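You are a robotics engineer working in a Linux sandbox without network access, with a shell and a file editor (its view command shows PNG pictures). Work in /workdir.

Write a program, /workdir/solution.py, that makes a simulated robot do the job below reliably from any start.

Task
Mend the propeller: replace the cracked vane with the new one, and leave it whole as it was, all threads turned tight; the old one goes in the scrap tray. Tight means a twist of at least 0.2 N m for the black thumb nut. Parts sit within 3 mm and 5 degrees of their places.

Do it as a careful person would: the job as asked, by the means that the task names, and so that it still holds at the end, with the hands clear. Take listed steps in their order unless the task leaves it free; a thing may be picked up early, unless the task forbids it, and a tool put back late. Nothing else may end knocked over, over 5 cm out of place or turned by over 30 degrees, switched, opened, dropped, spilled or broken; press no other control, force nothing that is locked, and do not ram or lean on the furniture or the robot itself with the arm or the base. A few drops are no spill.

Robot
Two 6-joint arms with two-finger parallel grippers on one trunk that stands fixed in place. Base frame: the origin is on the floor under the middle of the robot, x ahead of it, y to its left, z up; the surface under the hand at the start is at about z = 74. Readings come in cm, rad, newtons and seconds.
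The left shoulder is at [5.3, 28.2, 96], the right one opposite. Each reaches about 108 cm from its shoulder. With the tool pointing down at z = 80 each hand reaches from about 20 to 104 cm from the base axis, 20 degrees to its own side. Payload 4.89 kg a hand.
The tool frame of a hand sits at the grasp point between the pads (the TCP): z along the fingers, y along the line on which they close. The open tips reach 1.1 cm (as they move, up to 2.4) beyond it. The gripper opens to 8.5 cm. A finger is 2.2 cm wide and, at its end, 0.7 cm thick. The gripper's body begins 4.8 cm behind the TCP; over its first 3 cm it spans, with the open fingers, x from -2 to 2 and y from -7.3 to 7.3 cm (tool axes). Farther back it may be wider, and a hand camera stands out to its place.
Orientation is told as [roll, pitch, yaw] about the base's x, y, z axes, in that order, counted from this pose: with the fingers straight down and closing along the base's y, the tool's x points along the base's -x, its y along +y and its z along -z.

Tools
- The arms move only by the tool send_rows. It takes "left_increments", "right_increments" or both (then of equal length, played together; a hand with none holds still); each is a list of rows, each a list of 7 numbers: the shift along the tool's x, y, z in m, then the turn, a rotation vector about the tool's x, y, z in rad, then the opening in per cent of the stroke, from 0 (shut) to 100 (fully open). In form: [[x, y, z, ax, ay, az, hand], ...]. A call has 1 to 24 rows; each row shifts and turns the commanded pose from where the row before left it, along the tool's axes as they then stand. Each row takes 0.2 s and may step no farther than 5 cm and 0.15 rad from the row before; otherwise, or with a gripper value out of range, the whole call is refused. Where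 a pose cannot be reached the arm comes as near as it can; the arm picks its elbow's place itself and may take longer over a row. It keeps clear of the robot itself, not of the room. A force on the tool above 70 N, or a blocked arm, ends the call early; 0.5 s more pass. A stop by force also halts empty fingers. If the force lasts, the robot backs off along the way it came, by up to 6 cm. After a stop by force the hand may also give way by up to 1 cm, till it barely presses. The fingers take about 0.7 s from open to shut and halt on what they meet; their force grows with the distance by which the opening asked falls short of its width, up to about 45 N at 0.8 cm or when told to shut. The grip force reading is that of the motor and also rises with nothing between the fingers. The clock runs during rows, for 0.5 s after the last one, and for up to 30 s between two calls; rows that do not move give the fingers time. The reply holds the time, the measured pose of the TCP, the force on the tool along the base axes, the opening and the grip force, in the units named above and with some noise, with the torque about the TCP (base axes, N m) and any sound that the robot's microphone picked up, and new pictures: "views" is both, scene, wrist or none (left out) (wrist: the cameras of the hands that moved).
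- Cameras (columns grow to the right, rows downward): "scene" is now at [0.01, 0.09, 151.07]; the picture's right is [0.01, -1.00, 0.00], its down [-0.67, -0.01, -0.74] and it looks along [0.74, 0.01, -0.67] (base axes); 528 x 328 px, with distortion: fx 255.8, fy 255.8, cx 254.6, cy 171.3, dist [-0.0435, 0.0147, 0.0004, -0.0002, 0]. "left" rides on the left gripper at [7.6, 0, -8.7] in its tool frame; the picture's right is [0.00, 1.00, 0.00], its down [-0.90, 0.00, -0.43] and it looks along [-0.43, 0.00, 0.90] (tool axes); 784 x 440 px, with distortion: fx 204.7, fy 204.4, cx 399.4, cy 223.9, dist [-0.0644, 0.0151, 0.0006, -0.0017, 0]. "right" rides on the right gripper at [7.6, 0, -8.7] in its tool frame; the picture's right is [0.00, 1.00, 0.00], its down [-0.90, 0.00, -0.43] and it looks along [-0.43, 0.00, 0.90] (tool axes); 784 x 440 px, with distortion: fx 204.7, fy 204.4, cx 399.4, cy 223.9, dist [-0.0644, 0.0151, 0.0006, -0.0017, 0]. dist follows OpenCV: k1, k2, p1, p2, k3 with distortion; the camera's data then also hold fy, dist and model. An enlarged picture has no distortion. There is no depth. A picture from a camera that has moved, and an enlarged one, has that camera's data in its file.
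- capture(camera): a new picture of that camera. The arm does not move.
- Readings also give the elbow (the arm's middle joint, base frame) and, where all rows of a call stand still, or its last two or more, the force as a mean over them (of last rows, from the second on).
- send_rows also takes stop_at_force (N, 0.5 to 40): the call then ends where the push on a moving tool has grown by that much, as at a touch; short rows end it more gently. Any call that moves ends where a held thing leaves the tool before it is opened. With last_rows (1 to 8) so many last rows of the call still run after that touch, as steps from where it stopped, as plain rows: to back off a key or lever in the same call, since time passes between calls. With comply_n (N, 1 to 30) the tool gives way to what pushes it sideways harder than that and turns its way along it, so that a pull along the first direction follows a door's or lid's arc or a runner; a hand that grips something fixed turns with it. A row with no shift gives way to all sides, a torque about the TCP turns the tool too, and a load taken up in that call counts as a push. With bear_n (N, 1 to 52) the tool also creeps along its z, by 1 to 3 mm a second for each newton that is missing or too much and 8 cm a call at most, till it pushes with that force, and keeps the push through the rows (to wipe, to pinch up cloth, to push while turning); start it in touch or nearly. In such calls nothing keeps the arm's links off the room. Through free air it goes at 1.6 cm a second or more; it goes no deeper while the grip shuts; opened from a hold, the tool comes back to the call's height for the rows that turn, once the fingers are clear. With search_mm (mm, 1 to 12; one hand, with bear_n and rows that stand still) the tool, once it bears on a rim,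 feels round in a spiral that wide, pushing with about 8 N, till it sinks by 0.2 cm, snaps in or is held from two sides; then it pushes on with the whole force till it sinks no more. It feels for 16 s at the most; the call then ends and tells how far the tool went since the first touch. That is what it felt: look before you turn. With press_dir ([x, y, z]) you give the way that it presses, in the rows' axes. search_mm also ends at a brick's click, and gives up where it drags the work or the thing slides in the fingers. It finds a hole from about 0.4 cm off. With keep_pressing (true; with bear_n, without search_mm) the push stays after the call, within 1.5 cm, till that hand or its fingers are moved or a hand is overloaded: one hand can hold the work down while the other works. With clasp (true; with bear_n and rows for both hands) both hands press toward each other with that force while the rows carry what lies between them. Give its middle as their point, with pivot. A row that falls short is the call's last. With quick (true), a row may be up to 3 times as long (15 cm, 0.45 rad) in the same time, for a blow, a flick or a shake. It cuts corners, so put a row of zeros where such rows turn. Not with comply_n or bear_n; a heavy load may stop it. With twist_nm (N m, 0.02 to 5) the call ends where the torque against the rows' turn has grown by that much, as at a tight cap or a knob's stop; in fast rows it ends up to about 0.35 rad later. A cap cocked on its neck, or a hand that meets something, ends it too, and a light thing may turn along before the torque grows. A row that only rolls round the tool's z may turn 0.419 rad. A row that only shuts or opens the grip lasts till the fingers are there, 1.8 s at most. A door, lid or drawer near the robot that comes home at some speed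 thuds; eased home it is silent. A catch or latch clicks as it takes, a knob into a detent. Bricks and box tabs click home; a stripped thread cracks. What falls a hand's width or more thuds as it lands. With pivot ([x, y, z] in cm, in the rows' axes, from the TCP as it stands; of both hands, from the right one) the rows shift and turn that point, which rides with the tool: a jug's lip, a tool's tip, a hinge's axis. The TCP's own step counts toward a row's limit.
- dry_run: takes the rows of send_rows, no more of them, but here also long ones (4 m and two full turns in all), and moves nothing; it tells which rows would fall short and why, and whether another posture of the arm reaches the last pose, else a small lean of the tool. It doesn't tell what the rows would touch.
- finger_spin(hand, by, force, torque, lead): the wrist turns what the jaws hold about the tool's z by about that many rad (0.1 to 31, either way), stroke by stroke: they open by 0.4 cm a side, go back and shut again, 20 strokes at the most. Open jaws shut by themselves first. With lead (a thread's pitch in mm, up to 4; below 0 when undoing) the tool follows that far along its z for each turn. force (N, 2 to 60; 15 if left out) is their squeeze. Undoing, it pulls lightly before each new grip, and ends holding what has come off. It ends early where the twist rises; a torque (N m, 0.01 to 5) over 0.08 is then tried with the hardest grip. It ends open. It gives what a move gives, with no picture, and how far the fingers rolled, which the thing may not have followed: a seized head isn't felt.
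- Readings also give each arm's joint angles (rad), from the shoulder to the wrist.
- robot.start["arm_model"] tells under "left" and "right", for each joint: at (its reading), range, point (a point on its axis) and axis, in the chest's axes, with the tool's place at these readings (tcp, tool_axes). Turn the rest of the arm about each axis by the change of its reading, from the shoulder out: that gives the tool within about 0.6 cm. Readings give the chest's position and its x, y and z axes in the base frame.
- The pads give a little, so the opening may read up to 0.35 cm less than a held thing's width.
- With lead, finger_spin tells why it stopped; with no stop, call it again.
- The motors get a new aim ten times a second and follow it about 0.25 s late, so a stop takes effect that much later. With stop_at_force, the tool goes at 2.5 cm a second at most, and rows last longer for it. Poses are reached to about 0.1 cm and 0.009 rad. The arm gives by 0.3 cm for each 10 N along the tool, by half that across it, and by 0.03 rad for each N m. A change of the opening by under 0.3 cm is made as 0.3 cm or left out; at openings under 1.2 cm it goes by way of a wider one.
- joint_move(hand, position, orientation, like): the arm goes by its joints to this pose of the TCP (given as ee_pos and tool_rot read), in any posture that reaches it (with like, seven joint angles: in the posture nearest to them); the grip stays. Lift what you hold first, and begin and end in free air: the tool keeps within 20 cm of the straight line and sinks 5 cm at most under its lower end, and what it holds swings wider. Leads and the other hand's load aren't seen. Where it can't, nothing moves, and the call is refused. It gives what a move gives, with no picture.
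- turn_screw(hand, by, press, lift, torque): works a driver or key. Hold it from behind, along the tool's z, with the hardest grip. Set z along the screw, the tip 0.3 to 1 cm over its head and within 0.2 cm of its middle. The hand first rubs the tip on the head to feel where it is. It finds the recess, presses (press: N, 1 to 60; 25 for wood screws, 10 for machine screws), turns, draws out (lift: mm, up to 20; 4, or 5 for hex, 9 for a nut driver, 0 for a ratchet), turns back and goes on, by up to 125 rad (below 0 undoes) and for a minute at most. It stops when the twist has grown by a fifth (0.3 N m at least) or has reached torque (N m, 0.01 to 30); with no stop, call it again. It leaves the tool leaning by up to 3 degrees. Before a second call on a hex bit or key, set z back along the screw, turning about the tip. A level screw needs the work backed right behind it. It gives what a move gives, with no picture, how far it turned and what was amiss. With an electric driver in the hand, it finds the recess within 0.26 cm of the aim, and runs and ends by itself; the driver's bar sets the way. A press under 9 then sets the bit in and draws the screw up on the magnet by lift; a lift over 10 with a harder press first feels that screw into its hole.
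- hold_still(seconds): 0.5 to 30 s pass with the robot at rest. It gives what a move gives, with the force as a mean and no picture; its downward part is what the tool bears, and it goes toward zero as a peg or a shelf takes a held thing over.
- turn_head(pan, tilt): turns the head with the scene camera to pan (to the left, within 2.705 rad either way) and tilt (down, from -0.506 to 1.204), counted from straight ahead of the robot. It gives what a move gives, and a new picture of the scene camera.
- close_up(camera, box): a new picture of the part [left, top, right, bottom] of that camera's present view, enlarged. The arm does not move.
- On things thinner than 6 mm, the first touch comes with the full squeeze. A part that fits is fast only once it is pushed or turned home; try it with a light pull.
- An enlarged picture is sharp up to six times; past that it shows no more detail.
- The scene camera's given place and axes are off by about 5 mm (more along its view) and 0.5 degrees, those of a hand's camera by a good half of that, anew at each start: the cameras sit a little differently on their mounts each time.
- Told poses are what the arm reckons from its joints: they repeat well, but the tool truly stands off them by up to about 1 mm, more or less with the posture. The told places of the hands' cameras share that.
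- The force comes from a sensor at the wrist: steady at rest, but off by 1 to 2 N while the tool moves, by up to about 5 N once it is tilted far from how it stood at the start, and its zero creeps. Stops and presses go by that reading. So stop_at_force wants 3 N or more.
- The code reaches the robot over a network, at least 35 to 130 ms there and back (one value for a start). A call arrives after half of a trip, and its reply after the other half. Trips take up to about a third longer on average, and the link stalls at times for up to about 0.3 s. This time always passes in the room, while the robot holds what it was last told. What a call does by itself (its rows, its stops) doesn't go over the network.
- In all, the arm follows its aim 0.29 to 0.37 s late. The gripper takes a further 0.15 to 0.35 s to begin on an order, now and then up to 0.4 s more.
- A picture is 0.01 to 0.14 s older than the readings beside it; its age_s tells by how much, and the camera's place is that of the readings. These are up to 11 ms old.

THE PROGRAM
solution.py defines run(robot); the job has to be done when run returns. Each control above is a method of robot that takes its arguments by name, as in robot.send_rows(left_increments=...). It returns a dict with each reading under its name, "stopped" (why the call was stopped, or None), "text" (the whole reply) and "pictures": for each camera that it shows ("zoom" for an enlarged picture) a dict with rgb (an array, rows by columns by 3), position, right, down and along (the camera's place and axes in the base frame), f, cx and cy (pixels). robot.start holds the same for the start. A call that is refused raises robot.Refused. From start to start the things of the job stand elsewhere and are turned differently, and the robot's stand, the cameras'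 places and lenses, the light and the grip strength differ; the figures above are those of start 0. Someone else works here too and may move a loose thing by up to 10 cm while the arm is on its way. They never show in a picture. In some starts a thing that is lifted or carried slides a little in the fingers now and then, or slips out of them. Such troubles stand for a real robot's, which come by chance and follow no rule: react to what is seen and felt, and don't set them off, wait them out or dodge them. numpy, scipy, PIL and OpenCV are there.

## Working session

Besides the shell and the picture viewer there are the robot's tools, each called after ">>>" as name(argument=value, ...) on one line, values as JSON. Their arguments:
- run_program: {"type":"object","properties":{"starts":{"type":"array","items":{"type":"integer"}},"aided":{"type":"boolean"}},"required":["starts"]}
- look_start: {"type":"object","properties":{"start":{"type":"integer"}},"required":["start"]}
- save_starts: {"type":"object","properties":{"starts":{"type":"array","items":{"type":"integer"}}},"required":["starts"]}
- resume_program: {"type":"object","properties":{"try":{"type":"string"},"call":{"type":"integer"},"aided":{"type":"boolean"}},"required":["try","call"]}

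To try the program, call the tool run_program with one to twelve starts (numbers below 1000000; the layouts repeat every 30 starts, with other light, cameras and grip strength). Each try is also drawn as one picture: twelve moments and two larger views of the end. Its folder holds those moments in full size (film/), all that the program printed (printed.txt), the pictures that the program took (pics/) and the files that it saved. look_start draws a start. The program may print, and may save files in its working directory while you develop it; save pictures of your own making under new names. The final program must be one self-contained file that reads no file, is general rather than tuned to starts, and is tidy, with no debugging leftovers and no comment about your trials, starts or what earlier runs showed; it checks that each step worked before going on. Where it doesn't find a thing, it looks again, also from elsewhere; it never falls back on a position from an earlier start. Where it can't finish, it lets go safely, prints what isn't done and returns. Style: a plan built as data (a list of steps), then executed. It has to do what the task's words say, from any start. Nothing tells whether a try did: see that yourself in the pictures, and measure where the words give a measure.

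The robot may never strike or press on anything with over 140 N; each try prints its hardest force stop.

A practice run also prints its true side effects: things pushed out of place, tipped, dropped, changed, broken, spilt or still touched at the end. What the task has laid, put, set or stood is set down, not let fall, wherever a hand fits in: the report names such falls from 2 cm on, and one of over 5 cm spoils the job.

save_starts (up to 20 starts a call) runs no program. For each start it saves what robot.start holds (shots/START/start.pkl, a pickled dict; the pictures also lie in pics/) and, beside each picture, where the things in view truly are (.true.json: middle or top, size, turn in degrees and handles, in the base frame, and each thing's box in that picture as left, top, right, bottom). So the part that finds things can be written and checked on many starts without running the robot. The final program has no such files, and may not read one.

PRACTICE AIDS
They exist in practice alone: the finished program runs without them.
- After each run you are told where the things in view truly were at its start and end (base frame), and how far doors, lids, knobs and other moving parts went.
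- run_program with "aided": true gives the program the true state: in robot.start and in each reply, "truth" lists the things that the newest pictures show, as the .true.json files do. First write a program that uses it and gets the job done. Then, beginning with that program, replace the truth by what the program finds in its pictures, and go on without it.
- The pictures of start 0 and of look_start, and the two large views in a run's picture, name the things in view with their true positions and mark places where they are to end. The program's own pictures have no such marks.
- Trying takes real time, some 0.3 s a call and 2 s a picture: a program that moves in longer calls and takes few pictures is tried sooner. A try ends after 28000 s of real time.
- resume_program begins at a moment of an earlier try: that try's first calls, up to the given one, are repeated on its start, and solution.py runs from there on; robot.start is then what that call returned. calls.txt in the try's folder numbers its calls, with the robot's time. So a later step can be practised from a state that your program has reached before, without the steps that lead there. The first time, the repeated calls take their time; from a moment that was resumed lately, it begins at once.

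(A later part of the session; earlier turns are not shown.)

```bash
cd /workdir && sed -n 1,480p src/e_job.py
```

```text
# ------------------------------------------------------------------------- job

HOVER = BENCH + 9.2             # the fingertips clear everything on the propeller
OVER_STUDS = BENCH + STUD_TOP + 0.35
NUT_GRIP = NUT_HEIGHT + 1.62    # from the nut's foot up to the tool, the fingertips staying above the boss
NUT_GAP, BOSS_GAP, NECK_GAP, BLADE_GAP, FINGER_PLAY = 3.4, 3.9, 1.8, 7.0, 0.8
STROKE = 5.8
STROKE_RISE = THREAD_PITCH * STROKE / (2 * math.pi)
STEADY_LEAN = -0.56
NUTS = range(3)
TIGHT, LEAST_TIGHT = 0.33, 0.25     # N m, both well over the 0.2 that is asked


def bench_map(views):
    return Plan(views, (80, 0), (35, 75), BENCH, 2.0)


class Job:
    def __init__(self, robot):
        self.body = Body(robot)
        self.arms = (self.body.right, self.body.left)
        self.propeller, self.tray = Propeller(), Tray()
        self.new_vane, self.old_vane = Vane("new vane"), Vane("cracked vane")
        self.plate, self.loose_nuts = Plate(), []
        self.worker = self.helper = self.home = self.holder = self.bench = self.steadied = None
        self.scrapped, self.rounds, self.vain_holds = False, 0, []

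    # .................................................................. finding

    def spot(self, thing, views, near, distance, ground="green or blue"):
        """Look for the thing on a map made of the views; tell whether it is there."""
        if thing is not self.propeller and thing.pose is not None:
            for view in views:
                view.screen([grown(points, 0.5) for points, colour in self.surroundings(thing)
                             if colour not in ("red", "blue")])
        plan = Plan(views, near, np.minimum(distance + 17, (40, 80)), BENCH + thing.middle[2] * 0.8, thing.map_scale)
        allowed = plan.within(near, distance) & (plan.within(self.arms[0].shoulder, 108)
                                                 | plan.within(self.arms[1].shoulder, 108))
        if thing is self.new_vane and thing.socketed and self.propeller.pose is not None:
            plan.hide(plan.within(self.propeller.centre, PROPELLER_RADIUS + 1.5))
        score, frame = plan.match(thing.patches(), thing.yaws, allowed, ground, thing.fringe)
        if score > 0.4:
            thing.spotted(frame)
        return score > 0.4

    def overview(self, arm, point, side=0.0):
        """A pose from which the camera looks down on the point and all around it."""
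        outward = bearing(arm.shoulder, point)
        distance = min(apart(arm.shoulder, point) - 5, 88)
        where = apply(pose(*arm.shoulder[:2], BENCH + 22, outward), [distance, side, 0])
        return tool(where, outward, -0.3)

    def search(self, arm, thing):
        """Find a thing that is not where it was, from here and then from elsewhere."""
        near = thing.centre
        if self.spot(thing, [arm.view()], near, 14):
            return
        for side, distance in ((0, 16), (-12, 25), (12, 35)):
            arm.lift(HOVER)
            arm.move(self.overview(arm, near, side))
            if self.spot(thing, [arm.view()], near, distance):
                return
        raise Trouble(f"the {thing.name} is nowhere to be seen")

    def sight(self, arm, thing):
        """Measure the thing from where the arm stands; tell whether it was about where expected."""
        frame = thing.refine(arm.look(thing.centre, thing.radius))
        if frame is not None:
            thing.pose = frame
        return frame is not None

    def approach(self, arm, thing, hover, gap=None):
        """Go to hover() and measure the thing from there, following it if it has been moved."""
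        first = thing.pose
        self.make_way(arm)
        arm.asked_gap = gap or arm.asked_gap
        for _ in range(5):
            self.carry(arm, hover())
            if not self.sight(arm, thing):
                self.search(arm, thing)
            elif arm.miss(hover()) < 1.5:
                if thing is self.propeller and apart(place(first), place(thing.pose)) > 2.5:
                    self.home = thing.pose @ inverse(first) @ self.home
                return
        raise Trouble(f"the {thing.name} could not be measured")

    def survey(self):
        start = self.body.robot.start["pictures"]
        views = [View(start[arm.side], screens=self.body.screens()) for arm in self.arms]
        missing = [self.propeller, self.tray, self.new_vane]
        for ahead, aside in ((80, 20), (88, 38), (72, 15)):
            for arm in self.arms:
                arm.move(tool([ahead, math.copysign(aside, arm.shoulder[1]), BENCH + 27], 0, -0.1))
            views += [arm.view() for arm in self.arms]
            missing = [thing for thing in missing if not self.spot(thing, views, (85, 0), 65)]
            if not missing:
                break
            views = views[-2:]
        if missing:
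            raise Trouble("not found: " + ", ".join(thing.name for thing in missing))
        for thing in (self.tray, self.new_vane):
            frame = thing.refine(max(views, key=lambda view: view.sharpness(thing.centre)))
            thing.pose = thing.pose if frame is None else frame
        self.holder = pose(*place(self.new_vane.pose)[:2], BENCH, heading(self.new_vane.pose))
        self.bench = bench = bench_map(views)
        bench.colour["open"] = (closed(bench.colour["green"], 3) | bench.within(self.new_vane.centre, 11)
                                | bench.within(self.propeller.centre, PROPELLER_RADIUS + 4))
        self.worker = min(self.arms, key=lambda arm: apart(arm.shoulder, self.propeller.centre))
        self.helper = self.body.other(self.worker)

    def retire(self, arm):
        """Take an empty hand up and out of the other's way."""
        side = math.copysign(1, arm.shoulder[1])
        aside = arm.upright([56, side * max(52.0, side * self.propeller.centre[1] + 38)], BENCH + 24)
        if arm.miss(aside) > 5:
            arm.lift(HOVER + 3)
            arm.move(aside)

    def make_way(self, arm):
        if self.steadied is None:
            self.retire(self.body.other(arm))

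    def crack_shares(self, arm):
        shares = [None] * 6
        for side in (0, -10, 10):
            if None in shares:
                arm.move(self.overview(arm, self.propeller.centre, side))
            for k in range(6):
                if shares[k] is None:
                    vane = self.propeller.pose @ slot_pose(k)
                    shares[k] = crack_share(arm.look(apply(vane, [8, 0, 1]), 6), vane)
        if None in shares:
            raise Trouble("not every blade could be seen")
        return np.array(shares)

    def study_propeller(self):
        """Tell which way the nuts stand and which vane is cracked."""
        arm, propeller = self.worker, self.propeller
        self.make_way(arm)
        arm.move(self.overview(arm, propeller.centre))
        view, trials = arm.look(propeller.centre, 11), []
        for propeller.first_stud in (SIXTH / 2, -SIXTH / 2):
            result = fit([view], propeller.parts(), propeller.pose, LEVEL, (1.2, 0.6, 0.3))
            trials.append((result.share, propeller.first_stud, result.pose))
        share, propeller.first_stud, frame = max(trials, key=lambda trial: trial[0])
        if share < 0.6:
            self.search(arm, propeller)
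            raise Trouble("the propeller does not look as expected")
        propeller.pose = frame
        shares = self.crack_shares(arm)
        cracked = int(shares.argmax())
        if shares[cracked] < max(0.004, 3 * np.sort(shares)[-2]):
            raise Trouble("no single vane stands out as cracked")
        propeller.pose = self.home = frame @ pose(yaw=cracked * SIXTH)
        propeller.first_stud -= cracked * SIXTH

    def calibrate(self, role):
        """Learn how a hand's camera truly sits by viewing the propeller from several sides."""
        arm, propeller = getattr(self, role), self.propeller

        def vantage(turn, higher=0.0):
            short = max(0.0, apart(arm.shoulder, propeller.centre) - 88)
            point = apply(pose(*propeller.centre, bearing(propeller.centre, arm.shoulder)), [short, 0, 0])
            return arm.upright(point, HOVER + higher + 0.3 * short, turn)

        self.approach(arm, propeller, lambda: vantage(-1.7), FULL_GAP)
        views = []
        for turn, higher in ((-1.7, 0), (0, 4), (1.7, 0)):
            arm.move(vantage(turn, higher))
            views.append(arm.look(propeller.centre, propeller.radius))
        result = fit(views, propeller.parts(), propeller.pose, LEVEL, (0.7, 0.35, 0.18, 0.1), calibrate=True)
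        if result.share < 0.6:
            raise Trouble(f"the views of the {arm.side} camera do not agree")
        arm.correction, propeller.pose = result.correction, result.pose

    # ................................................................. carrying

    def room_on_bench(self, arm):
        """A layer of the bench's map that tells how far each place is from anything but what the arm holds."""
        plan, now = self.bench, bench_map([arm.view()])
        others = [(self.propeller.centre, PROPELLER_RADIUS + 1)]
        others += [(apply(thing.pose, middle), radius - 1.0) for thing in self.loose_things()
                   if thing is not arm.cargo for middle, radius in thing.claims()]
        bare = plan.depth(closed(plan.colour["green"] & (now.colour["green"] | ~now.seen), 3))
        rooms = [self.tray.distance(plan.points), self.off_helper(plan.points)]
        return functools.reduce(np.minimum, rooms + [plan.distance(at) - size for at, size in others], bare)

    def free_spots(self, arm, room):
        """Places on the bench for what the arm holds, the roomy and near ones first."""
        plan, radius = self.bench, arm.cargo.footprint
        inland = plan.depth(closed(plan.colour["green"], 71))
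        cost = plan.distance(place(arm.pose)) + 6 * np.maximum(0, radius + 2.5 - room)
        cost += 2 * np.maximum(0, radius + 6 - inland)
        cost[(room < min(size for _, size in arm.cargo.claims())) | (plan.distance(arm.shoulder) > 98)] = np.inf
        while np.isfinite(cost.min()):
            spot = plan.points[np.unravel_index(cost.argmin(), cost.shape)].copy()
            cost[plan.within(spot, 2)] = np.inf
            yield spot

    def headroom(self, points):
        """How far the points have to rise to clear whatever may stand under them."""
        shadow = cv2.convexHull(points[:, :2].astype(np.float32))
        tops = [top for at, radius, top in self.propeller.peaks()
                if cv2.pointPolygonTest(shadow, (float(at[0]), float(at[1])), True) > -radius - 1.0]
        return max([BENCH + TRAY_RIM] + tops) + 0.35 - points[:, 2].min()

    def carry(self, arm, goal):
        """Take the hand to the goal; what it holds is kept as low as the things in between allow."""
        if arm.cargo is None or apart(place(arm.pose), place(goal)) + 6 * abs(wrap(tool_yaw(goal) - arm.yaw)) < 1.5:
            arm.move(goal, step=1.5 if arm.cargo else 4.0)
            return
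        points = np.r_[apply(arm.held, arm.cargo.points()), hand_bodies(arm.gap)[1], hand_bodies(arm.gap)[4]]
        arm.lift(arm.pose[2, 3] + self.headroom(apply(arm.pose, points)), step=0.4)
        poses = arm.path([goal], 1.5)
        heights = np.array([frame[2, 3] + self.headroom(apply(frame, points)) for frame in poses])
        heights[[0, -1]] = np.maximum(heights[[0, -1]], [poses[0][2, 3], goal[2, 3]])
        index = np.arange(len(poses))
        heights = np.max(heights - 0.7 * np.maximum(abs(index[:, None] - index) - 1, 0), axis=1)
        arm.travel(poses[:1] + [at_height(frame, z) for frame, z in zip(poses, heights)])
        if arm.miss(goal) > 0.2:
            arm.move(goal, step=1.0)

    def set_down(self, arm, frame):
        """Lower what is held until it rests at about this pose, and let go."""
        thing, target = arm.cargo, arm.carrying(frame)
        self.carry(arm, raised(target, 0.8))
        if not arm.feel(raised(target, -0.8)):
            raise Trouble(f"nothing was felt under the {thing.name}")
        thing.dropped(arm.cargo_pose)
        arm.open(arm.gap + 1.5)
        arm.lift(HOVER)

    def taker(self, thing):
        """The arm that has to bring the thing to its place."""
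        if isinstance(thing, Vane):
            goal = self.tray.centre if thing is self.old_vane else place(self.holder)
            return min(self.arms, key=lambda arm: apart(arm.shoulder, goal))
        return self.worker

    def within_reach(self, thing, frame):
        """Whether the thing's taker gets at it if it lies flat under this pose."""
        arm, flat = self.taker(thing), pose(*place(frame)[:2], BENCH, heading(frame))
        hold = pinch(flat @ LYING) if isinstance(thing, Vane) else arm.upright(place(flat), BENCH + 4)
        return arm.reaches(hold, raised(hold, 10), spare=0.3)

    def park(self, arm):
        """Set what is held down on a free part of the bench, as nearly upright as the hand allows."""
        thing, taker, room = arm.cargo, self.taker(arm.cargo), self.room_on_bench(arm)
        for spot in self.free_spots(arm, room):
            if not taker.reaches(taker.upright(spot, HOVER + 8)):
                continue
            swing = arm.azimuth(spot) - arm.azimuth(place(arm.pose))
            for turn in sorted(wrap(ROUND), key=abs):
                frame = pose(yaw=arm.yaw + swing + turn) @ levelled(arm.held) @ arm.held
                points = apply(frame, thing.points())
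                frame = pose(*(spot - [*(points.min(0) + points.max(0))[:2] / 2, points[:, 2].min()])) @ frame
                hold = arm.carrying(frame)
                if (all(self.bench.at(room, apply(frame, middle)) > size - 0.3 for middle, size in thing.claims())
                        and arm.reaches(hold, raised(hold, 6), spare=0.15) and self.within_reach(thing, frame)):
                    return self.set_down(arm, frame)
        raise Trouble("there is no free place on the bench")

    # ............................................................ things astray

    def loose_things(self):
        plate = [] if self.propeller.plate_on else [self.plate]
        old_vane = [] if self.old_vane.socketed else [self.old_vane]
        new_vane = [] if self.scrapped and 0 in self.propeller.vanes else [self.new_vane]
        return plate + old_vane + new_vane + self.loose_nuts

    def surroundings(self, thing):
        """Everything else on the bench, as (points of a convex body, colour)."""
        others = [self.propeller, self.tray] + [other for other in self.loose_things() if not other.astray]
        holder = apply(self.holder, box((-1.0, 2.4), (-3.0, 3.0), (0, 2.2)))
        return [body for other in others if other is not thing for body in other.bodies()] + [(holder, "blue")]

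    def obstacles(self, thing):
        near = [points for points, _ in self.surroundings(thing) if apart(points.mean(0), thing.centre) < 26]
        return surface(near + [box((0, 1), (0, 1), (0, 1))], 0.25)

    def views_round(self, arm, point, radius):
        """Slanting views of a point from three sides, not the same ones each time."""
        views, sweep = [], math.copysign((1.9, 1.6, 2.3)[self.rounds % 3], wrap(arm.yaw - arm.azimuth(point)))
        self.rounds += 1
        arm.lift(HOVER + 2)
        for turn in (sweep, 0, -sweep):
            frame = tool([point[0], point[1], BENCH + 2], arm.azimuth(point) + turn, -0.2) @ pose(z=-9)
            arm.move(arm.drawn_in(frame), gap=FULL_GAP)
            views.append(arm.look(point, radius))
        return views

    def make_out(self, arm, thing, radius, distance):
        """Look at the thing's last place from three sides; tell how much of its outline was found near there."""
        views = self.views_round(arm, thing.centre, radius)
        if apart(thing.centre, self.propeller.centre) < PROPELLER_RADIUS + radius:
            self.sight(arm, self.propeller)
        result = thing.find(views, self.surroundings(thing), self.bench, distance)
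        if result is None:
            return 0.0
        thing.pose = result.pose
        return result.share

    def locate(self, arm, thing):
        """Measure where and how a thing lies that may have fallen, tipped or been moved; tell whether it is plain."""
        self.make_way(arm)
        if not self.make_out(arm, thing, 14, 12):
            self.search(arm, thing)
        share = self.make_out(arm, thing, thing.radius + 1.5, 2.5)
        if not share:
            self.search(arm, thing)
            share = self.make_out(arm, thing, thing.radius + 1.5, 2.5)
        if not share:
            raise Trouble(f"how the {thing.name} lies could not be made out")
        return share > thing.plain_share

    def in_tray(self, vane):
        points = apply(vane.pose, vane.points())
        return self.tray.distance(points).max() < 0.5 and points[:, 2].max() < BENCH + TRAY_RIM + 1.5

    def lies_ready(self, thing):
        """Whether the thing lies flat, with room around it, where its taker gets at it."""
        outline = apply(thing.pose, surface([part.points for part in thing.parts()], 0.5))
        room = cKDTree(self.obstacles(thing)[:, :2]).query(outline[:, :2])[0].min()
        return thing.lies_flat() and room > thing.elbow_room and self.within_reach(thing, thing.pose)

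    def best_grip(self, arm, thing, obstacles):
        """The (grip, room) with much room for the fingers that sets the thing most nearly upright."""
        options, obstacles = [], obstacles[np.linalg.norm(obstacles - thing.centre, axis=1) < thing.radius + 9]
        for grip in thing.grips():
            hold, held = grip.hold, inverse(grip.square) @ thing.pose
            if np.allclose(levelled(inverse(hold))[2], hold[2] * [1, 1, 1, 0], atol=0.01):
                room = min(0.6, clearance(hold, grip.width + FINGER_PLAY, obstacles))
                cost = 3 * tilt(levelled(held) @ held) + tilt(hold @ FINGERS_DOWN) + grip.drawback - 3 * room
                cost += 0.1 * abs(wrap(tool_yaw(hold) - arm.yaw)) + 50 * np.clip(thing.least_room - room, 0, None) ** 0.5
                cost += 4 * sum(np.allclose(hold, tried, atol=0.4) for tried in self.vain_holds)
                options.append((cost, grip, room))
        for _, grip, room in sorted(options, key=lambda option: option[0]):
            if room > thing.least_room - 0.4 and arm.reaches(grip.hold, grip.hold @ pose(z=-4), raised(grip.hold, 8)):
                return grip, room
        return None, -math.inf

    def slip_out(self, arm, obstacles):
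        """Draw what is held out from under whatever reaches over it."""
        points = apply(arm.cargo_pose, arm.cargo.points())
        shadow = Delaunay(points[:, :2])
        over = obstacles[(shadow.find_simplex(obstacles[:, :2]) >= 0) & (obstacles[:, 2] > BENCH + 0.3)]
        if len(over) and points[:, 2].mean() < BENCH + 1.6:
            away = pose(yaw=bearing(over.mean(0), points.mean(0)))[:3, 0]
            pull = next(pull for pull in np.arange(0.5, 15, 0.5)
                        if np.all(shadow.find_simplex((over - pull * away)[:, :2]) < 0))
            arm.move(pose(*(pull + 0.3) * away + 0.08 * UP) @ arm.pose, step=0.3)

    def try_weight(self, arm, empty, height):
        """Lift what is held; put it back and let go if more than its own weight comes with it."""
        thing, low = arm.cargo, arm.pose
        arm.move(raised(low, height), step=0.3)
        if arm.load() - empty > thing.heaviest:
            arm.feel(low, step=0.2)
            arm.open(arm.gap + 0.9)
            raise Trouble(f"the {thing.name} does not come free")

    def uncover(self, thing):
        """Slide the propeller a little way off a thing that lies against it or partly under it; tell whether it was."""
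        propeller, options = self.propeller, []
        if apply(thing.pose, thing.points())[:, 2].min() > BENCH + 1.0:
            return False
        body = surface([points for points, _ in propeller.bodies()], 0.5)
        others = [thing, self.tray] + [other for other in self.loose_things() if not other.astray]
        others = cKDTree(surface([points for other in others for points, _ in other.bodies()], 0.4))
        least = min(others.query(body)[0].min(), 0.4) - 0.15
        for length, yaw in itertools.product((0.0, 1.8, 2.6, 3.4), ROUND):
            shift = length * pose(yaw=yaw)[:3, 0]
            goal = propeller.centre + shift
            if length == 0 or (apart(goal, place(self.home)) < 4.5 and apart(goal, self.worker.shoulder) < 91
                               and min(others.query(body + share * shift)[0].min() for share in (0.3, 0.6, 1)) > least):
                room = np.hypot(*(body + shift - thing.centre)[:, :2].T).min()
                options.append((min(room, thing.footprint) - 0.15 * length, shift))
        shift = max(options, key=lambda option: option[0])[1]
        if shift.any():
            propeller.dragged = True
            self.drag(shift)
        return shift.any()

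    def rescue(self, arm, thing):
        """Pick a thing up as it lies and park it."""
        obstacles = self.obstacles(thing)
        grip, room = self.best_grip(arm, thing, obstacles)
        if room < thing.least_room:
            arm, (grip, room) = max(((able, self.best_grip(able, thing, obstacles)) for able in self.arms),
                                    key=lambda choice: choice[1][1])
        if room < thing.least_room and self.uncover(thing):
            return
        if grip is None:
            raise Trouble(f"the {thing.name} cannot be gripped where it lies")
        hold, width = grip.hold, grip.width
        self.vain_holds.append(hold)
        self.make_way(arm)
        arm.move(at_height(hold @ pose(z=-4), max(HOVER + 2, hold[2, 3] + 4)), gap=width + FINGER_PLAY)
        arm.move(hold @ pose(z=-4), hold @ pose(z=-2.2), step=1.0)
        arm.settle(hold @ pose(z=-2.2), 0.08)
        empty = arm.load()
        if arm.feel(hold, force=3.0) and arm.miss(hold) > 0.3:
            raise Trouble(f"the fingers met something on their way to the {thing.name}")
        arm.grip(width)
        thing.pose = hold @ inverse(grip.square) @ thing.pose
        arm.take(thing)
        self.slip_out(arm, obstacles)
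        self.try_weight(arm, empty, 0.6)
        self.vain_holds.clear()
        arm.move(raised(arm.pose, 1.5), step=0.3)
        self.park(arm)

    def gather(self):
        """See to it that everything astray lies ready to be picked up again."""
        for thing in self.loose_things():
            for _ in range(6):
                if not thing.astray:
                    break
                self.unsteady()
                arm = self.taker(thing)
                if not arm.reaches(arm.upright(thing.centre, HOVER + 4)):
                    arm = min(self.arms, key=lambda able: apart(able.shoulder, thing.centre))
                plain = self.locate(arm, thing)
                if thing is self.old_vane and self.in_tray(thing):
                    self.scrapped, thing.astray = True, False
                elif not plain:
                    self.uncover(thing)
                elif self.lies_ready(thing):
                    thing.dropped(thing.pose)
                    thing.astray = False
                else:
                    self.rescue(arm, thing)
            if thing.astray:
                raise Trouble(f"the {thing.name} could not be laid ready")

    # ................................................................ steadying

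    def radial_turn(self, k):
        """The turn of the working hand over stud k at which the fingers close along the plate's rim."""
        stud = self.propeller.stud_place(k)
        return wrap(2 * (bearing(self.propeller.centre, stud) - self.worker.azimuth(stud))) / 2

    def drag(self, shift, turn=0.0):
        """Slide the propeller over the bench by the stud, or its nut, that goes ahead."""
        arm, propeller = self.worker, self.propeller
        self.unsteady()
        studs = [k for k in NUTS if arm.reaches(*(arm.upright(propeller.stud_place(k) + way, HOVER + 1.0)
                                                  for way in (0, shift)))]
        if not studs:
            raise Trouble("the propeller is out of reach")
        k = max(studs, key=lambda k: propeller.stud_place(k) @ shift)
        arm.lift(HOVER + 2)
        self.over_stud(k, self.radial_turn(k))
        rise = propeller.nut_rise.get(k)
        top = STUD_TOP if rise is None else NUT_SEAT + rise + NUT_HEIGHT
        hold = arm.upright(propeller.stud_place(k), BENCH + top + NUT_GRIP - NUT_HEIGHT, self.radial_turn(k))
        if arm.feel(hold, force=6, step=0.4):
            raise Trouble(f"a finger came down on something at stud {k + 1}")
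        arm.grip(STUD_WIDTH if rise is None else NUT_WIDTH, slack=0.4)
        self.slide_hub(pose(*shift) @ propeller.pose @ pose(yaw=0.0 if rise is None else turn))
        arm.open(NUT_GAP)
        arm.lift(HOVER)
        self.over_stud(k, self.radial_turn(k))

    def draw_nearer(self):
        """Slide the propeller toward the working arm if a nut lies at the end of its reach."""
        arm, propeller = self.worker, self.propeller
        for _ in range(4):
            studs = [propeller.stud_place(k) for k in NUTS]
            if all(arm.reaches(arm.upright(stud, HOVER + 1.0)) for stud in studs):
                return
            pull = max(apart(arm.shoulder, stud) for stud in studs) - 89.8
            shift = pull * pose(yaw=bearing(propeller.centre, arm.shoulder))[:3, 0]
            self.drag(shift)
            self.home = pose(*shift) @ self.home
        raise Trouble("the far nut stays out of reach")

    def bring_home(self):
```

```bash
cd /workdir && sed -n 480,780p src/e_job.py
```

```text
    def bring_home(self):
        """Slide the propeller back if the work has shifted it."""
        for _ in range(4):
            shift = place(self.home) - place(self.propeller.pose)
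            turn = wrap(heading(self.home) - heading(self.propeller.pose))
            if np.linalg.norm(shift) < 1.3 and (abs(turn) < 0.25 or len(self.propeller.nut_rise) < 3):
                return
            self.drag(shift, turn)
        raise Trouble("the propeller could not be slid back")

    def steady(self):
        """Put the helping hand's fingers astride a blade, so that the propeller cannot spin."""
        arm, propeller = self.helper, self.propeller
        self.unsteady()
        choices = []
        for k in range(6):
            line = propeller.pose @ pose(yaw=k * SIXTH)
            height = finger_length(BLADE_GAP) * math.cos(STEADY_LEAN) - 1.1 * math.sin(STEADY_LEAN)
            hold = tool(apply(line, [13.3, 0, height]), heading(line) + math.pi, STEADY_LEAN)
            turn = wrap(heading(line) - bearing(propeller.centre, arm.shoulder))
            cost = abs(turn + math.copysign(0.2, arm.shoulder[1])) + 0.5 * (k == 0)
            under = apply(line, [[13.3, -4, 0], [13.3, 4, 0], [24, 0, 0], [27, 0, 0]])
            cost += 1.0 * (self.tray.distance(under).min() < 3.5)
            cost += 0.5 * any(apart(nut.centre, point) < 4 for nut in self.loose_nuts for point in under)
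            if abs(turn) < 1.4 and arm.reaches(hold, raised(hold, 7)):
                choices.append((cost, line, hold))
        if not choices:
            raise Trouble("the helping hand reaches no blade")
        _, line, hold = min(choices, key=lambda choice: choice[0])
        arm.move(raised(hold, 9), raised(hold, 4.5), gap=BLADE_GAP)
        arm.settle(raised(hold, 4.5), 0.12)
        arm.feel(raised(hold, -0.3), step=0.2)
        self.steadied = line
        if arm.pose[2, 3] > hold[2, 3] + 0.4:
            self.unsteady()
            self.over_stud(0, 0.0)
            raise Trouble("the helping hand did not get astride the blade")

    def off_helper(self, points):
        """How far these places lie outside the room that the helping arm takes up while it holds a blade."""
        if self.steadied is None:
            return math.inf
        line = apply(inverse(self.steadied), points)
        return np.hypot(np.minimum(line[..., 0] - 13, 0), line[..., 1]) - 18

    def unsteady(self):
        if self.steadied is not None:
            worker, hub = self.worker, self.propeller.centre
            if self.off_helper(place(worker.pose)) < 0 and apart(place(worker.pose), hub) > 8:
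                self.carry(worker, worker.drawn_in(worker.upright(hub, HOVER + 1)))
            self.helper.lift(BENCH + 11, step=1.0)
            self.steadied = None
            self.retire(self.helper)

    def keep_steady(self):
        """Renew the helping hand's hold if the propeller is no longer in it."""
        if self.steadied is not None:
            blades = [apply(self.propeller.pose @ pose(yaw=k * SIXTH), [13.3, 0, 0]) for k in range(6)]
            if min(apart(blade, apply(self.steadied, [13.3, 0, 0])) for blade in blades) < 2.0:
                return False
        self.steady()
        return True

    # ..................................................................... nuts

    def nut_hold(self, k, turn):
        propeller = self.propeller
        foot = BENCH + NUT_SEAT + max(0.0, propeller.nut_rise[k])
        return self.worker.upright(propeller.stud_place(k), foot + NUT_GRIP, turn)

    def over_stud(self, k, turn):
        arm, propeller = self.worker, self.propeller
        self.approach(arm, propeller, lambda: arm.upright(propeller.stud_place(k), HOVER, turn), NUT_GAP)

    def measure_nut(self, k):
        """How far nut k stands above its seat; None if there is no nut on that stud."""
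        propeller = self.propeller
        seat = propeller.pose @ propeller.stud(k, NUT_SEAT)
        view = self.worker.look(apply(seat, [0, 0, 1.5]), 3.0)
        result = fit([view], nut_parts(), raised(seat, propeller.nut_rise.get(k, THREAD_LENGTH)), (0.03, 0.03, 1, 0, 0, 0))
        return result.pose[2, 3] - seat[2, 3] if result.share > 0.55 else None

    def take_hold_of_nut(self, k, turn):
        """Bring the open fingers down round nut k, the propeller being held."""
        self.over_stud(k, turn)
        if self.keep_steady():
            self.over_stud(k, turn)
        rise = self.measure_nut(k)
        if rise is None:
            raise Trouble(f"there is no nut on stud {k + 1}")
        self.propeller.nut_rise[k] = rise
        hold = self.nut_hold(k, turn)
        self.worker.settle(raised(hold, 1.5), 0.08)
        if self.worker.feel(hold, force=6, step=0.4):
            raise Trouble("a finger came down on the nut")
        self.worker.settle(hold, 0.08, tries=3)

    def stroke(self, direction, rise, **options):
        arm = self.worker
        stopped = arm.roll(direction * min(STROKE, arm.room_to_roll(direction)), 0.0, rise, **options)
        if abs(arm.gap - NUT_WIDTH) > 0.3:
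            raise Trouble("the nut is not between the fingers")
        return stopped

    def wind_back(self, k, direction):
        arm = self.worker
        rise = self.nut_hold(k, 0.0)[2, 3] - arm.pose[2, 3]
        arm.roll(-direction * arm.room_to_roll(-direction), NUT_GAP, float(np.clip(rise, -0.25, 0.25)))

    def take_off_nut(self, k):
        arm, propeller = self.worker, self.propeller
        if k not in propeller.nut_rise:
            return
        self.take_hold_of_nut(k, -STROKE / 2)
        empty = arm.load()
        for _ in range(14):
            self.stroke(-1, 0.4 * STROKE_RISE)
            propeller.nut_rise[k] += STROKE_RISE
            if propeller.nut_rise[k] > THREAD_LENGTH + 0.02:
                propeller.nut_rise[k] = THREAD_LENGTH
                low = arm.pose
                arm.move(raised(low, 0.45), step=0.15)
                if arm.load() - empty < 1.5:
                    break
                arm.move(low, step=0.15)
            self.wind_back(k, -1)
        else:
            raise Trouble(f"nut {k + 1} does not come off its thread")
        del propeller.nut_rise[k]
        propeller.clamped = bool(propeller.nut_rise)
        nut = Nut(pose(*place(raised(arm.pose, -NUT_GRIP)), arm.yaw))
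        self.loose_nuts.append(nut)
        arm.take(nut)
        self.park(arm)
        self.approach(arm, nut, lambda: arm.upright(nut.centre, HOVER, 2.0))
        nut.astray = False

    def pick_nut(self, nut, turn):
        arm, nut.astray = self.worker, True
        if self.off_helper(nut.centre) < 1:
            self.unsteady()
        self.approach(arm, nut, lambda: arm.upright(nut.centre, HOVER - 1.5, turn), NUT_GAP + 0.4)
        hold = arm.upright(nut.centre, BENCH + NUT_GRIP - 0.15, turn)
        arm.move(raised(hold, 1.5))
        arm.settle(raised(hold, 1.5), 0.06)
        if arm.feel(hold, force=6, step=0.4):
            raise Trouble("a finger came down on the nut")
        arm.grip(NUT_WIDTH)
        nut.pose = pose(*place(arm.pose)[:2], BENCH, arm.yaw)
        arm.take(nut)

    def gauge_nut(self):
        """See how the held nut sits in the fingers."""
        arm, middle = self.worker, pose(z=1.8)
        view = arm.look(apply(arm.cargo_pose, [0, 0, 1.2]), 2.5, at_cargo=True)
        result = fit([view], moved(nut_parts(), inverse(middle)), arm.cargo_pose @ middle,
                     (0.3, 0.02, 0.15, 0.005, 0.04, 0), (0.6, 0.3, 0.12))
        if result.share < 0.55:
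            raise Trouble("the nut does not sit in the fingers as it should")
        arm.held = inverse(arm.pose) @ result.pose @ inverse(middle)

    def work_in(self, arm, target, slack, search):
        """Lower a held part over the studs to the target, feeling round for them if it meets their tops."""
        arm.feel(raised(target, -0.1), step=0.12)
        for _ in range(2):
            if arm.pose[2, 3] > target[2, 3] + slack:
                arm.send([STILL] * 3, bear_n=6, search_mm=search)
        return arm.pose[2, 3] < target[2, 3] + slack

    def put_on_nut(self, k):
        arm, propeller = self.worker, self.propeller
        if k in propeller.nut_rise:
            return
        nut = min(self.loose_nuts, key=lambda loose: apart(loose.centre, propeller.centre))
        stud = propeller.stud_place(k)
        turn = float(np.clip(wrap(bearing(propeller.centre, stud) - arm.azimuth(stud)), -2.4, 2.4))

        def over(z):
            return arm.carrying(pose(*propeller.stud_place(k)[:2], z, arm.azimuth(stud) + turn))

        self.pick_nut(nut, turn)
        self.approach(arm, propeller, lambda: over(OVER_STUDS + 0.1))
        self.gauge_nut()
        arm.settle(over(OVER_STUDS), 0.05)
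        if not self.work_in(arm, over(BENCH + NUT_SEAT + THREAD_LENGTH), 0.35, 4):
            raise Trouble(f"the nut did not go onto stud {k + 1}")
        nut.pose = arm.cargo_pose
        arm.open(NUT_GAP)
        arm.lift(HOVER)
        self.sight(arm, propeller)
        rise = self.measure_nut(k)
        if rise is None or rise > THREAD_LENGTH + 0.4:
            raise Trouble(f"the nut does not sit on stud {k + 1}")
        self.loose_nuts.remove(nut)
        propeller.nut_rise[k] = THREAD_LENGTH

    def run_down_nut(self, k):
        """Spin nut k down until it meets the plate."""
        propeller = self.propeller
        for _ in range(3):
            self.take_hold_of_nut(k, STROKE / 2)
            for _ in range(math.ceil(propeller.nut_rise[k] / STROKE_RISE) + 2):
                stopped = self.stroke(1, -STROKE_RISE, twist_nm=0.12)
                propeller.nut_rise[k] = max(0.0, propeller.nut_rise[k] - STROKE_RISE)
                if stopped:
                    break
                self.wind_back(k, 1)
            self.worker.open(NUT_GAP)
            self.worker.lift(HOVER)
            propeller.clamped = True
            self.sight(self.worker, propeller)
            rise = self.measure_nut(k)
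            if stopped and rise is not None and rise < 0.2:
                return
        raise Trouble(f"nut {k + 1} does not run down to the plate")

    def tighten_nut(self, k):
        """Turn nut k in small steps until the wrist feels the twist that is wanted."""
        arm = self.worker
        self.take_hold_of_nut(k, 2.4)
        zero = []
        for _ in range(3):
            self.body.call("hold_still", seconds=0.5)
            zero.append(arm.reading("ft_torque")[2])
        arm.grip(NUT_WIDTH)
        twists = [0.0]
        while arm.room_to_roll(1) > 0.4:
            arm.roll(0.3 if twists[-1] < 0.17 and len(twists) > 1 else 0.14, 0.0, pace=0.07)
            twists.append(float(arm.reading("ft_torque")[2] - np.mean(zero)))
            slipping = len(twists) > 8 and np.median(twists[-8:]) > LEAST_TIGHT
            if min(twists[-2:]) > TIGHT - 0.04 and twists[-1] > TIGHT or slipping:
                break
        arm.open(NUT_GAP)
        arm.lift(HOVER)
        if np.median(twists[-3:]) < LEAST_TIGHT and min(twists[-2:]) < LEAST_TIGHT:
            raise Trouble(f"nut {k + 1} is not tight yet")
        print(f"nut {k + 1} took {max(twists):.2f} N m")

    # .................................................................... plate

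    def boss_hold(self, plate, above=0.0):
        """The tool pose on the boss with two holes in sight and the last joint nearest its middle."""
        arm, centre = self.worker, place(plate)
        turn = min((wrap(heading(plate @ stud_pose(k)) - arm.azimuth(centre)) for k in range(3)), key=abs)
        return arm.upright(centre, centre[2] + BOSS_GRIP + above, turn)

    def take_boss(self, plate):
        arm = self.worker
        hold = self.boss_hold(plate)
        arm.move(raised(hold, 1.8))
        arm.settle(raised(hold, 1.8), 0.07)
        if arm.feel(hold, force=6, step=0.4):
            raise Trouble("a finger came down on the boss")
        arm.grip(BOSS_WIDTH)

    def turn_for_vane(self):
        """The least turn of the propeller after which the hands can get at the vane's slot."""
        for turn in sorted(np.radians(np.arange(-20, 21, 2)), key=abs):
            holds = [pinch(self.propeller.pose @ pose(yaw=turn + extra) @ slot_pose(0)) for extra in (-0.06, 0, 0.06)]
            if self.body.right.reaches(*holds, raised(holds[1], 4.5)):
                return turn
        raise Trouble("the vane's slot is out of reach")

    def slide_hub(self, goal):
        """Slide the propeller, of which the working hand has hold, to another pose on the bench."""
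        arm = self.worker
        arm.move(goal @ inverse(self.propeller.pose) @ arm.pose, step=0.4)
        self.propeller.pose = goal

    def take_off_plate(self):
        arm, propeller = self.worker, self.propeller
        if not propeller.plate_on:
            return
        self.approach(arm, propeller, lambda: at_height(self.boss_hold(propeller.pose @ propeller.seat()), HOVER),
                      BOSS_GAP)
        turn = self.turn_for_vane()
        empty = arm.load()
        self.take_boss(propeller.pose @ propeller.seat())
        if turn:
            self.slide_hub(propeller.pose @ pose(yaw=turn))
            arm.roll(math.copysign(0.015, turn), 0.0)
        self.plate.pose = propeller.pose @ propeller.seat()
        arm.take(self.plate)
        propeller.plate_on = False
        self.try_weight(arm, empty, OVER_STUDS + BOSS_GRIP - arm.pose[2, 3])
        self.park(arm)
        self.approach(arm, self.plate, lambda: at_height(self.boss_hold(self.plate.pose), HOVER))
        self.plate.astray = False

    def put_on_plate(self):
        arm, propeller, plate = self.worker, self.propeller, self.plate
        if propeller.plate_on:
            return
        self.approach(arm, propeller, lambda: at_height(self.boss_hold(propeller.pose @ propeller.seat()), HOVER),
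                      FULL_GAP)
        plate.astray = True
        self.approach(arm, plate, lambda: at_height(self.boss_hold(plate.pose), HOVER), BOSS_GAP)
        self.take_boss(plate.pose)
        plate.pose = plate.pose @ pose(yaw=2 * SIXTH * round(wrap(arm.yaw - heading(plate.pose)) / (2 * SIXTH)))
        arm.take(plate)
```

```bash
cd /workdir && sed -n 780,1014p src/e_job.py; cat dev/debug.py
```

```text
        def over(z):
            seat = propeller.pose @ propeller.seat()
            return arm.carrying(pose(*place(seat)[:2], z, tool_yaw(self.boss_hold(seat))))

        measured = propeller.pose
        self.approach(arm, propeller, lambda: over(OVER_STUDS + 0.1))
        if apart(place(measured), place(propeller.pose)) < 0.4:
            propeller.pose = measured
        view = arm.look(apply(arm.cargo_pose, plate.middle), plate.radius, at_cargo=True)
        result = fit([view], plate.parts(), arm.cargo_pose, (0.4, 0.2, 0.2, 0.01, 0.04, 0.04))
        if result.share < 0.55:
            raise Trouble("the plate does not sit in the fingers as it should")
        arm.held = inverse(arm.pose) @ result.pose
        arm.settle(over(OVER_STUDS), 0.05)
        if not self.work_in(arm, over(BENCH + PLATE_SEAT), 0.35, 3):
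            raise Trouble("the plate did not go onto the studs")
        propeller.plate_on, arm.cargo = True, None
        off = inverse(self.home) @ propeller.pose
        if abs(heading(off)) > 0.08 or np.linalg.norm(place(off)) > 1.0:
            self.slide_hub(self.home)
        arm.open(BOSS_GAP)
        arm.lift(HOVER)

    # .................................................................... vanes

    def pick_vane(self, arm, vane):
        """Pinch the vane's neck and draw it up."""
        vane.astray = not vane.socketed
        self.approach(arm, vane, lambda: pinch(vane.pose, 3.5), NECK_GAP)
        hold = pinch(vane.pose)
        arm.move(pinch(vane.pose, 1.1), step=1.5)
        arm.settle(pinch(vane.pose, 1.1), 0.06)
        if arm.feel(hold, force=3.0, step=0.08) and arm.pose[2, 3] > hold[2, 3] + 0.2:
            raise Trouble("a finger came down on the vane")
        arm.grip(NECK_WIDTH)
        found = vane.pose, vane.socketed, vane.astray
        try:
            arm.take(vane)
            arm.move(raised(arm.pose, 0.9), step=0.2)
        except Lost:
            vane.pose, vane.socketed, vane.astray = found
            raise
        vane.socketed = False
        if vane is self.old_vane:
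            self.propeller.vanes.discard(0)
        arm.move(raised(arm.pose, 1.3), step=0.3)
        self.gauge_vane(arm)

    def gauge_vane(self, arm):
        """See from its root how the held vane sits in the fingers."""
        neck = pose(x=3.1, z=1.35)
        grip = arm.held @ neck
        square = pose(grip[0, 3], 0, grip[2, 3], pitch=math.atan2(-grip[2, 0], grip[0, 0]))
        view = arm.look(apply(arm.cargo_pose, [1, 0, ROOT_HEIGHT]), 2.5, at_cargo=True)
        result = fit([view], moved(vane_parts()[:2], inverse(neck)), arm.pose @ square,
                     (0.3, 0.05, 0, 0, 0, 0.02), (0.6, 0.3, 0.12, 0.06))
        if result.share < 0.55:
            raise Trouble("the vane does not sit in the fingers as it should")
        arm.held = inverse(arm.pose) @ result.pose @ inverse(neck)

    def rest_in_tray(self, arm, wrist):
        """A pose of a vane on the tray's floor that the arm reaches with little turning of its last joint."""
        options = []
        for x, y, yaw, end in itertools.product((0, -1.2, 1.2), (0, -1.5, 1.5), (0, -0.4, 0.4), (0, math.pi)):
            rest = self.tray.pose @ pose(x, y, TRAY_FLOOR + 0.35, yaw + end) @ pose(x=-6.2)
            hold = pinch(rest)
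            if self.tray.distance(apply(rest, self.old_vane.points())).max() < -1.5 \
                    and arm.reaches(raised(hold, 4.5), hold, spare=0.15):
                options.append((abs(arm.solve(hold)[0][5] - wrist) + math.hypot(x, y) + 2 * abs(yaw), rest))
        return min(options, key=lambda option: option[0], default=(None, None))

    def scrap_old_vane(self):
        propeller, vane = self.propeller, self.old_vane
        for _ in range(2):
            if self.scrapped:
                return
            if vane.socketed:
                vane.pose = propeller.pose @ slot_pose(0, loose=True)
            costs = {arm: self.rest_in_tray(arm, arm.solve(pinch(vane.pose))[0][5])[0] for arm in self.arms
                     if arm.reaches(pinch(vane.pose), pinch(vane.pose, 4.5), spare=0.09)}
            if not costs:
                raise Trouble("no hand reaches the cracked vane")
            arm = min(costs, key=lambda able: math.inf if costs[able] is None else costs[able])
            if vane.socketed:
                self.approach(arm, propeller, lambda: raised(pinch(propeller.pose @ slot_pose(0)), 4.5), NECK_GAP)
                vane.pose = propeller.pose @ slot_pose(0, loose=True)
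            self.pick_vane(arm, vane)
            if costs[arm] is not None:
                return self.lay_in_tray(arm)
            self.park(arm)
        raise Trouble("the cracked vane could not be brought to the tray")

    def lay_in_tray(self, arm):
        vane = self.old_vane

        def rest():
            frame = self.rest_in_tray(arm, arm.reading("joint angles")[6])[1]
            if frame is None:
                raise Trouble("the tray is out of reach")
            return frame

        self.approach(arm, self.tray, lambda: arm.carrying(at_height(rest(), BENCH + TRAY_RIM + 0.8)))
        self.set_down(arm, rest())
        arm.move(self.overview(arm, self.tray.centre))
        if not (self.sight(arm, self.tray) and self.spot(vane, [arm.view()], self.tray.centre, 10, "red")
                and self.in_tray(vane)):
            raise Trouble("the cracked vane is not seen in the tray")
        self.scrapped, vane.astray = True, False

    def fit_new_vane(self):
        arm, propeller, vane = self.body.right, self.propeller, self.new_vane
        if 0 in propeller.vanes:
            return
        self.make_way(arm)
        arm.lift(HOVER + 2)
        arm.move(raised(pinch(vane.pose), 8))
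        self.pick_vane(arm, vane)

        def over(z):
            return arm.carrying(at_height(propeller.pose @ slot_pose(0) @ pose(x=0.09), z))

        self.approach(arm, propeller, lambda: over(OVER_STUDS + 0.4))
        self.gauge_vane(arm)
        for _ in range(3):
            self.approach(arm, propeller, lambda: over(BENCH + HUB_TOP + 0.6))
            self.gauge_vane(arm)
            arm.settle(over(BENCH + HUB_TOP + 0.3), 0.04)
            arm.feel(over(BENCH + ROOT_FLOOR - 0.05), force=3.0, step=0.08)
            if arm.wiggle_down(over(BENCH + ROOT_FLOOR + 0.25)[2, 3]):
                break
        else:
            raise Trouble("the root did not go into its slot")
        arm.open(NECK_GAP)
        arm.move(raised(arm.pose, 3.5), step=1.0)
        vane.pose, vane.socketed = propeller.pose @ slot_pose(0, loose=True), True
        seated = apply(vane.pose, [1, 0, ROOT_HEIGHT])
        if not self.sight(arm, vane) or np.linalg.norm(apply(vane.pose, [1, 0, ROOT_HEIGHT]) - seated) > 0.35:
            vane.socketed = False
            raise Trouble("the new vane does not sit in its slot")
        propeller.vanes.add(0)
        vane.astray = False
        arm.lift(HOVER + 2)

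    # ................................................................... ending

    def inspect(self):
        arm, propeller = self.worker, self.propeller
        self.approach(arm, propeller, lambda: arm.upright(propeller.centre, HOVER), FULL_GAP)
        if self.crack_shares(arm).max() > 0.004:
            raise Trouble("a blade still shows a crack")

    def clear_hands(self):
        self.steadied = None
        for arm in self.arms:
            arm.lift(HOVER + 3, step=1.0)
        for arm in self.arms:
            self.retire(arm)

    def let_go(self):
        """Set down whatever is held, then open the hands and raise them."""
        for arm in self.arms:
            if arm is self.helper and self.steadied is not None:
                continue
            if arm.cargo:
                try:
                    self.park(arm)
                except Trouble as trouble:
                    print(f"setting down: {trouble}")
            if arm.cargo:
                arm.feel(at_height(arm.pose, BENCH + 2.5), step=0.25)
                arm.cargo.dropped(arm.cargo_pose)
            if arm.asked_gap == 0:
                arm.open(arm.gap + 1.0)
            arm.lift(HOVER, step=1.0)

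    def recover(self):
        self.let_go()
        self.gather()
        if self.propeller.dragged:
            self.bring_home()
            self.propeller.dragged = False


# ------------------------------------------------------------------------ plan

Step = namedtuple("Step", "title action arguments", defaults=[()])
PLAN = [
    Step("find the propeller, the new vane and the tray", Job.survey),
    Step("find the cracked vane", Job.study_propeller),
    Step("check the helping hand's camera", Job.calibrate, ("helper",)),
    Step("check the working hand's camera", Job.calibrate, ("worker",)),
    Step("bring the nuts within reach", Job.draw_nearer),
    *[Step(f"take off nut {k + 1}", Job.take_off_nut, (k,)) for k in NUTS],
    Step("release the propeller", Job.unsteady),
    Step("take off the clamp plate", Job.take_off_plate),
    Step("put the cracked vane in the scrap tray", Job.scrap_old_vane),
    Step("fit the new vane", Job.fit_new_vane),
    Step("put the clamp plate back", Job.put_on_plate),
    *[step for k in NUTS for step in (Step(f"put nut {k + 1} on its stud", Job.put_on_nut, (k,)),
                                      Step(f"run nut {k + 1} down", Job.run_down_nut, (k,)))],
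    Step("bring the propeller back to its place", Job.bring_home),
    *[Step(f"tighten nut {k + 1}", Job.tighten_nut, (k,)) for k in NUTS],
    *[Step(f"check that nut {k + 1} is still tight", Job.tighten_nut, (k,)) for k in NUTS],
    Step("release the propeller", Job.unsteady),
    Step("look the propeller over", Job.inspect),
    Step("take the hands clear", Job.clear_hands),
]
RETRIES = 7


def attempt(job, step):
    try:
        step.action(job, *step.arguments)
    except Trouble as trouble:
        print(f"{step.title}: {trouble}")
        return False
    return True


def carry_out(job, step):
    """Do a step; where it goes wrong, put things in order and try again."""
    recovery = Step(step.title, Job.recover)
    return attempt(job, step) or any(attempt(job, recovery) and attempt(job, step) for _ in range(RETRIES))


def run(robot):
    job = Job(robot)
    for index, step in enumerate(PLAN):
        if not carry_out(job, step):
            for last in (Step("let go", Job.let_go), Step("take the hands clear", Job.clear_hands)):
                attempt(job, last)
            print("Not done: " + "; ".join(left.title for left in PLAN[index:]))
            return
        print(f"done: {step.title}")


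# ===== development wrapper =====
import pickle as _pk, sys as _sys, time as _time
_T0=_time.process_time()
import builtins as _bi
def print(*a):
    t=' '.join(map(str,a))
    with open('log.txt','a') as f: f.write(t+'\n')
    if not t.startswith((' ','==','done','nut ')): _bi.print(t[:160])
def _show(T): return np.r_[T[:3,3].round(2),np.degrees(Rotation.from_matrix(T[:3,:3]).as_euler('xyz'))[::-1].round(1)].tolist()
_S={'n':0,'body':None,'truth':{}}
_call=Body.call
def _dcall(self,control,**kw):
    _S['n']+=1; _S['body']=self
    if self.readings['clock']>globals().get('LIMIT',1e9): raise SystemExit('time guard')
    r=_call(self,control,**kw)
    if r.get('stopped'):
        side='left' if 'left_increments' in kw else 'right'
        print('      #%d t%.0f STOP %s %s F%s'%(_S['n'],self.readings['clock'],r['stopped'][:100].split(';')[0],r.get(side+'_ee_pos'),r.get(side+'_ft_force')))
    for k,v in r.items():
        if ('sound' in k or 'heard' in k or 'out of reach' in k or 'short' in k): print('      #%d %s: %s'%(_S['n'],k,v))
    for l in r.get('text','').split('\n'):
        if any(w in l for w in ('thud','crack','click','microphone')) and 'cracked vane' not in l: print('      #%d TEXT %s'%(_S['n'],l[:200]))
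    if r.get('truth'): _S['truth']=[t for t in r['truth'] if 'centre' in t]
    return r
Body.call=_dcall
_fit=fit
def _near(p):
    if not _S['truth']: return ''
    t=min(_S['truth'],key=lambda t:np.linalg.norm(np.array(t['centre'])-p)); return ' | %s %s %s t%s'%(t['name'][-9:],t['centre'],t['yaw'],t['tilt'])
def fit(views,parts,start,spread,*a,**k):
    r=_fit(views,parts,start,spread,*a,**k)
    if _S.get('quiet'): return r
    who=_sys._getframe(1); name=who.f_code.co_name+':'+getattr(who.f_locals.get('self'),'name','')
    pts=np.concatenate([p.points for p in parts]); mid=apply(r.pose,(pts.max(0)+pts.min(0))/2)
    print('    #%d t%.0f fit %s %s sh %.2f n %d'%(_S['n'],_S['body'].readings['clock'],name,_show(r.pose),r.share,r.count)+_near(mid)+(' corr %s'%untwist(r.correction).round(4).tolist() if k.get('calibrate') else ''))
    return r
_match=Plan.match
def _dmatch(self,*a):
    r=_match(self,*a); print('    #%d match %s %.2f %s'%(_S['n'],_sys._getframe(1).f_locals.get('thing',Thing).name,r[0],None if r[1] is None else _show(r[1])[:4])); return r
Plan.match=_dmatch
_cs=Job.crack_shares
def _dcs(self,arm):
    r=_cs(self,arm); print('    cracks',r.round(4).tolist()); return r
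Job.crack_shares=_dcs
_settle=Arm.settle
def _dsettle(self,target,within,tries=5):
    n=_S['n']; _settle(self,target,within,tries); print('      #%d settle %d calls, off %s'%(_S['n'],_S['n']-n,(place(self.pose)-place(target)).round(2).tolist()))
Arm.settle=_dsettle
_roll=Arm.roll
def _droll(self,angle,gap,*a,**k):
    r=_roll(self,angle,gap,*a,**k)
    if gap==0: print('      #%d roll %.2f p %s F %s Tz %s gap %.2f'%(_S['n'],angle,self.reading('ee_pos').tolist(),self.reading('ft_force').tolist(),self.reading('ft_torque')[2],self.gap))
    return r
Arm.roll=_droll
_load=Arm.load
def _dload(self):
    r=_load(self); print('      load %.2f'%r); return r
Arm.load=_dload
_carry=carry_out
def _state(job):
    import copy
    d={k:v for k,v in job.__dict__.items() if k not in ('body','arms','worker','helper')}
    def plain(v):
        if isinstance(v,(Thing,Plan)): return ('obj',type(v).__name__,{a:b for a,b in v.__dict__.items()})
        if isinstance(v,list): return [plain(x) for x in v]
        return v
    d={k:plain(v) for k,v in d.items()}
    return dict(job=d,worker=job.worker and job.worker.side,arms={a.side:dict(correction=a.correction,asked_gap=a.asked_gap) for a in job.arms},n=_S['n'],start=job.body.robot.start)
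def carry_out(job,step):
    i=[k for k,s in enumerate(PLAN) if s is step][0]
    print('== step %d %s  (call %d, t %.0f, cpu %.0f)'%(i,step.title,_S['n'],job.body.readings['clock'],_time.process_time()-_T0))
    st=_state(job)
    if i>0: st['start']=None
    if i>1: st['job']['bench']=None
    _pk.dump(st,open('state%02d.pkl'%i,'wb'))
    return _carry(job,step)
_locate=Job.locate
_vr=Job.views_round
def _dvr(self,arm,point,radius):
    v=_vr(self,arm,point,radius); _S.setdefault('views',[]).append(v); return v
Job.views_round=_dvr
def _dlocate(self,arm,thing):
    _S['views']=[]; before=thing.pose; _S['quiet']=True; t0=_time.process_time()
    plain=None
    try: plain=_locate(self,arm,thing); return plain
    finally:
        _S['quiet']=False
        T=[t for t in _S['truth'] if t['name'][-4:]==thing.name[-4:]]
        pts=thing.points(); mid=apply(thing.pose,(pts.max(0)+pts.min(0))/2)
        t=min(T,key=lambda t:np.linalg.norm(np.array(t['centre'])-mid)) if T else None
        print('  LOC #%d %s mid %s tilt %.0f r %.1f cpu %.0f | %s'%(_S['n'],thing.name+' '+str(plain),mid.round(1).tolist(),np.degrees(tilt(thing.pose)),apart(mid,self.propeller.centre),_time.process_time()-t0,t and (t['centre'],t['tilt'],round(float(np.linalg.norm(t['centre']-mid)),2))))
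        for vs in _S['views']:
            for v in vs: v.inks={}
        _pk.dump(dict(views=[[dict(v.__dict__,rgb=v.rgb.astype(np.uint8)) for v in vs] for vs in _S['views']],kind=type(thing).__name__,name=thing.name,before=before,after=thing.pose,known=self.surroundings(thing),truth=_S['truth'],open=self.bench.colour['open']),open('loc%03d.pkl'%_S['n'],'wb'))
Job.locate=_dlocate
_bg=Job.best_grip
def _dbg(self,arm,thing,obstacles):
    r=_bg(self,arm,thing,obstacles); print('  GRIP',r[0] and (_show(r[0].hold@FINGERS_DOWN),r[0].width,round(r[0].drawback,2),round(float(r[1]),2))); return r
Job.best_grip=_dbg

_mo=Job.make_out
def _dmo(self,arm,thing,radius,distance):
    r=_mo(self,arm,thing,radius,distance); print('    make_out %.2f %s'%(r,_show(thing.pose))); return r
Job.make_out=_dmo
_drag=Job.drag
def _ddrag(self,shift,turn=0.0):
    print('  DRAG',np.round(shift,1).tolist(),round(turn,2)); return _drag(self,shift,turn)
Job.drag=_ddrag
```

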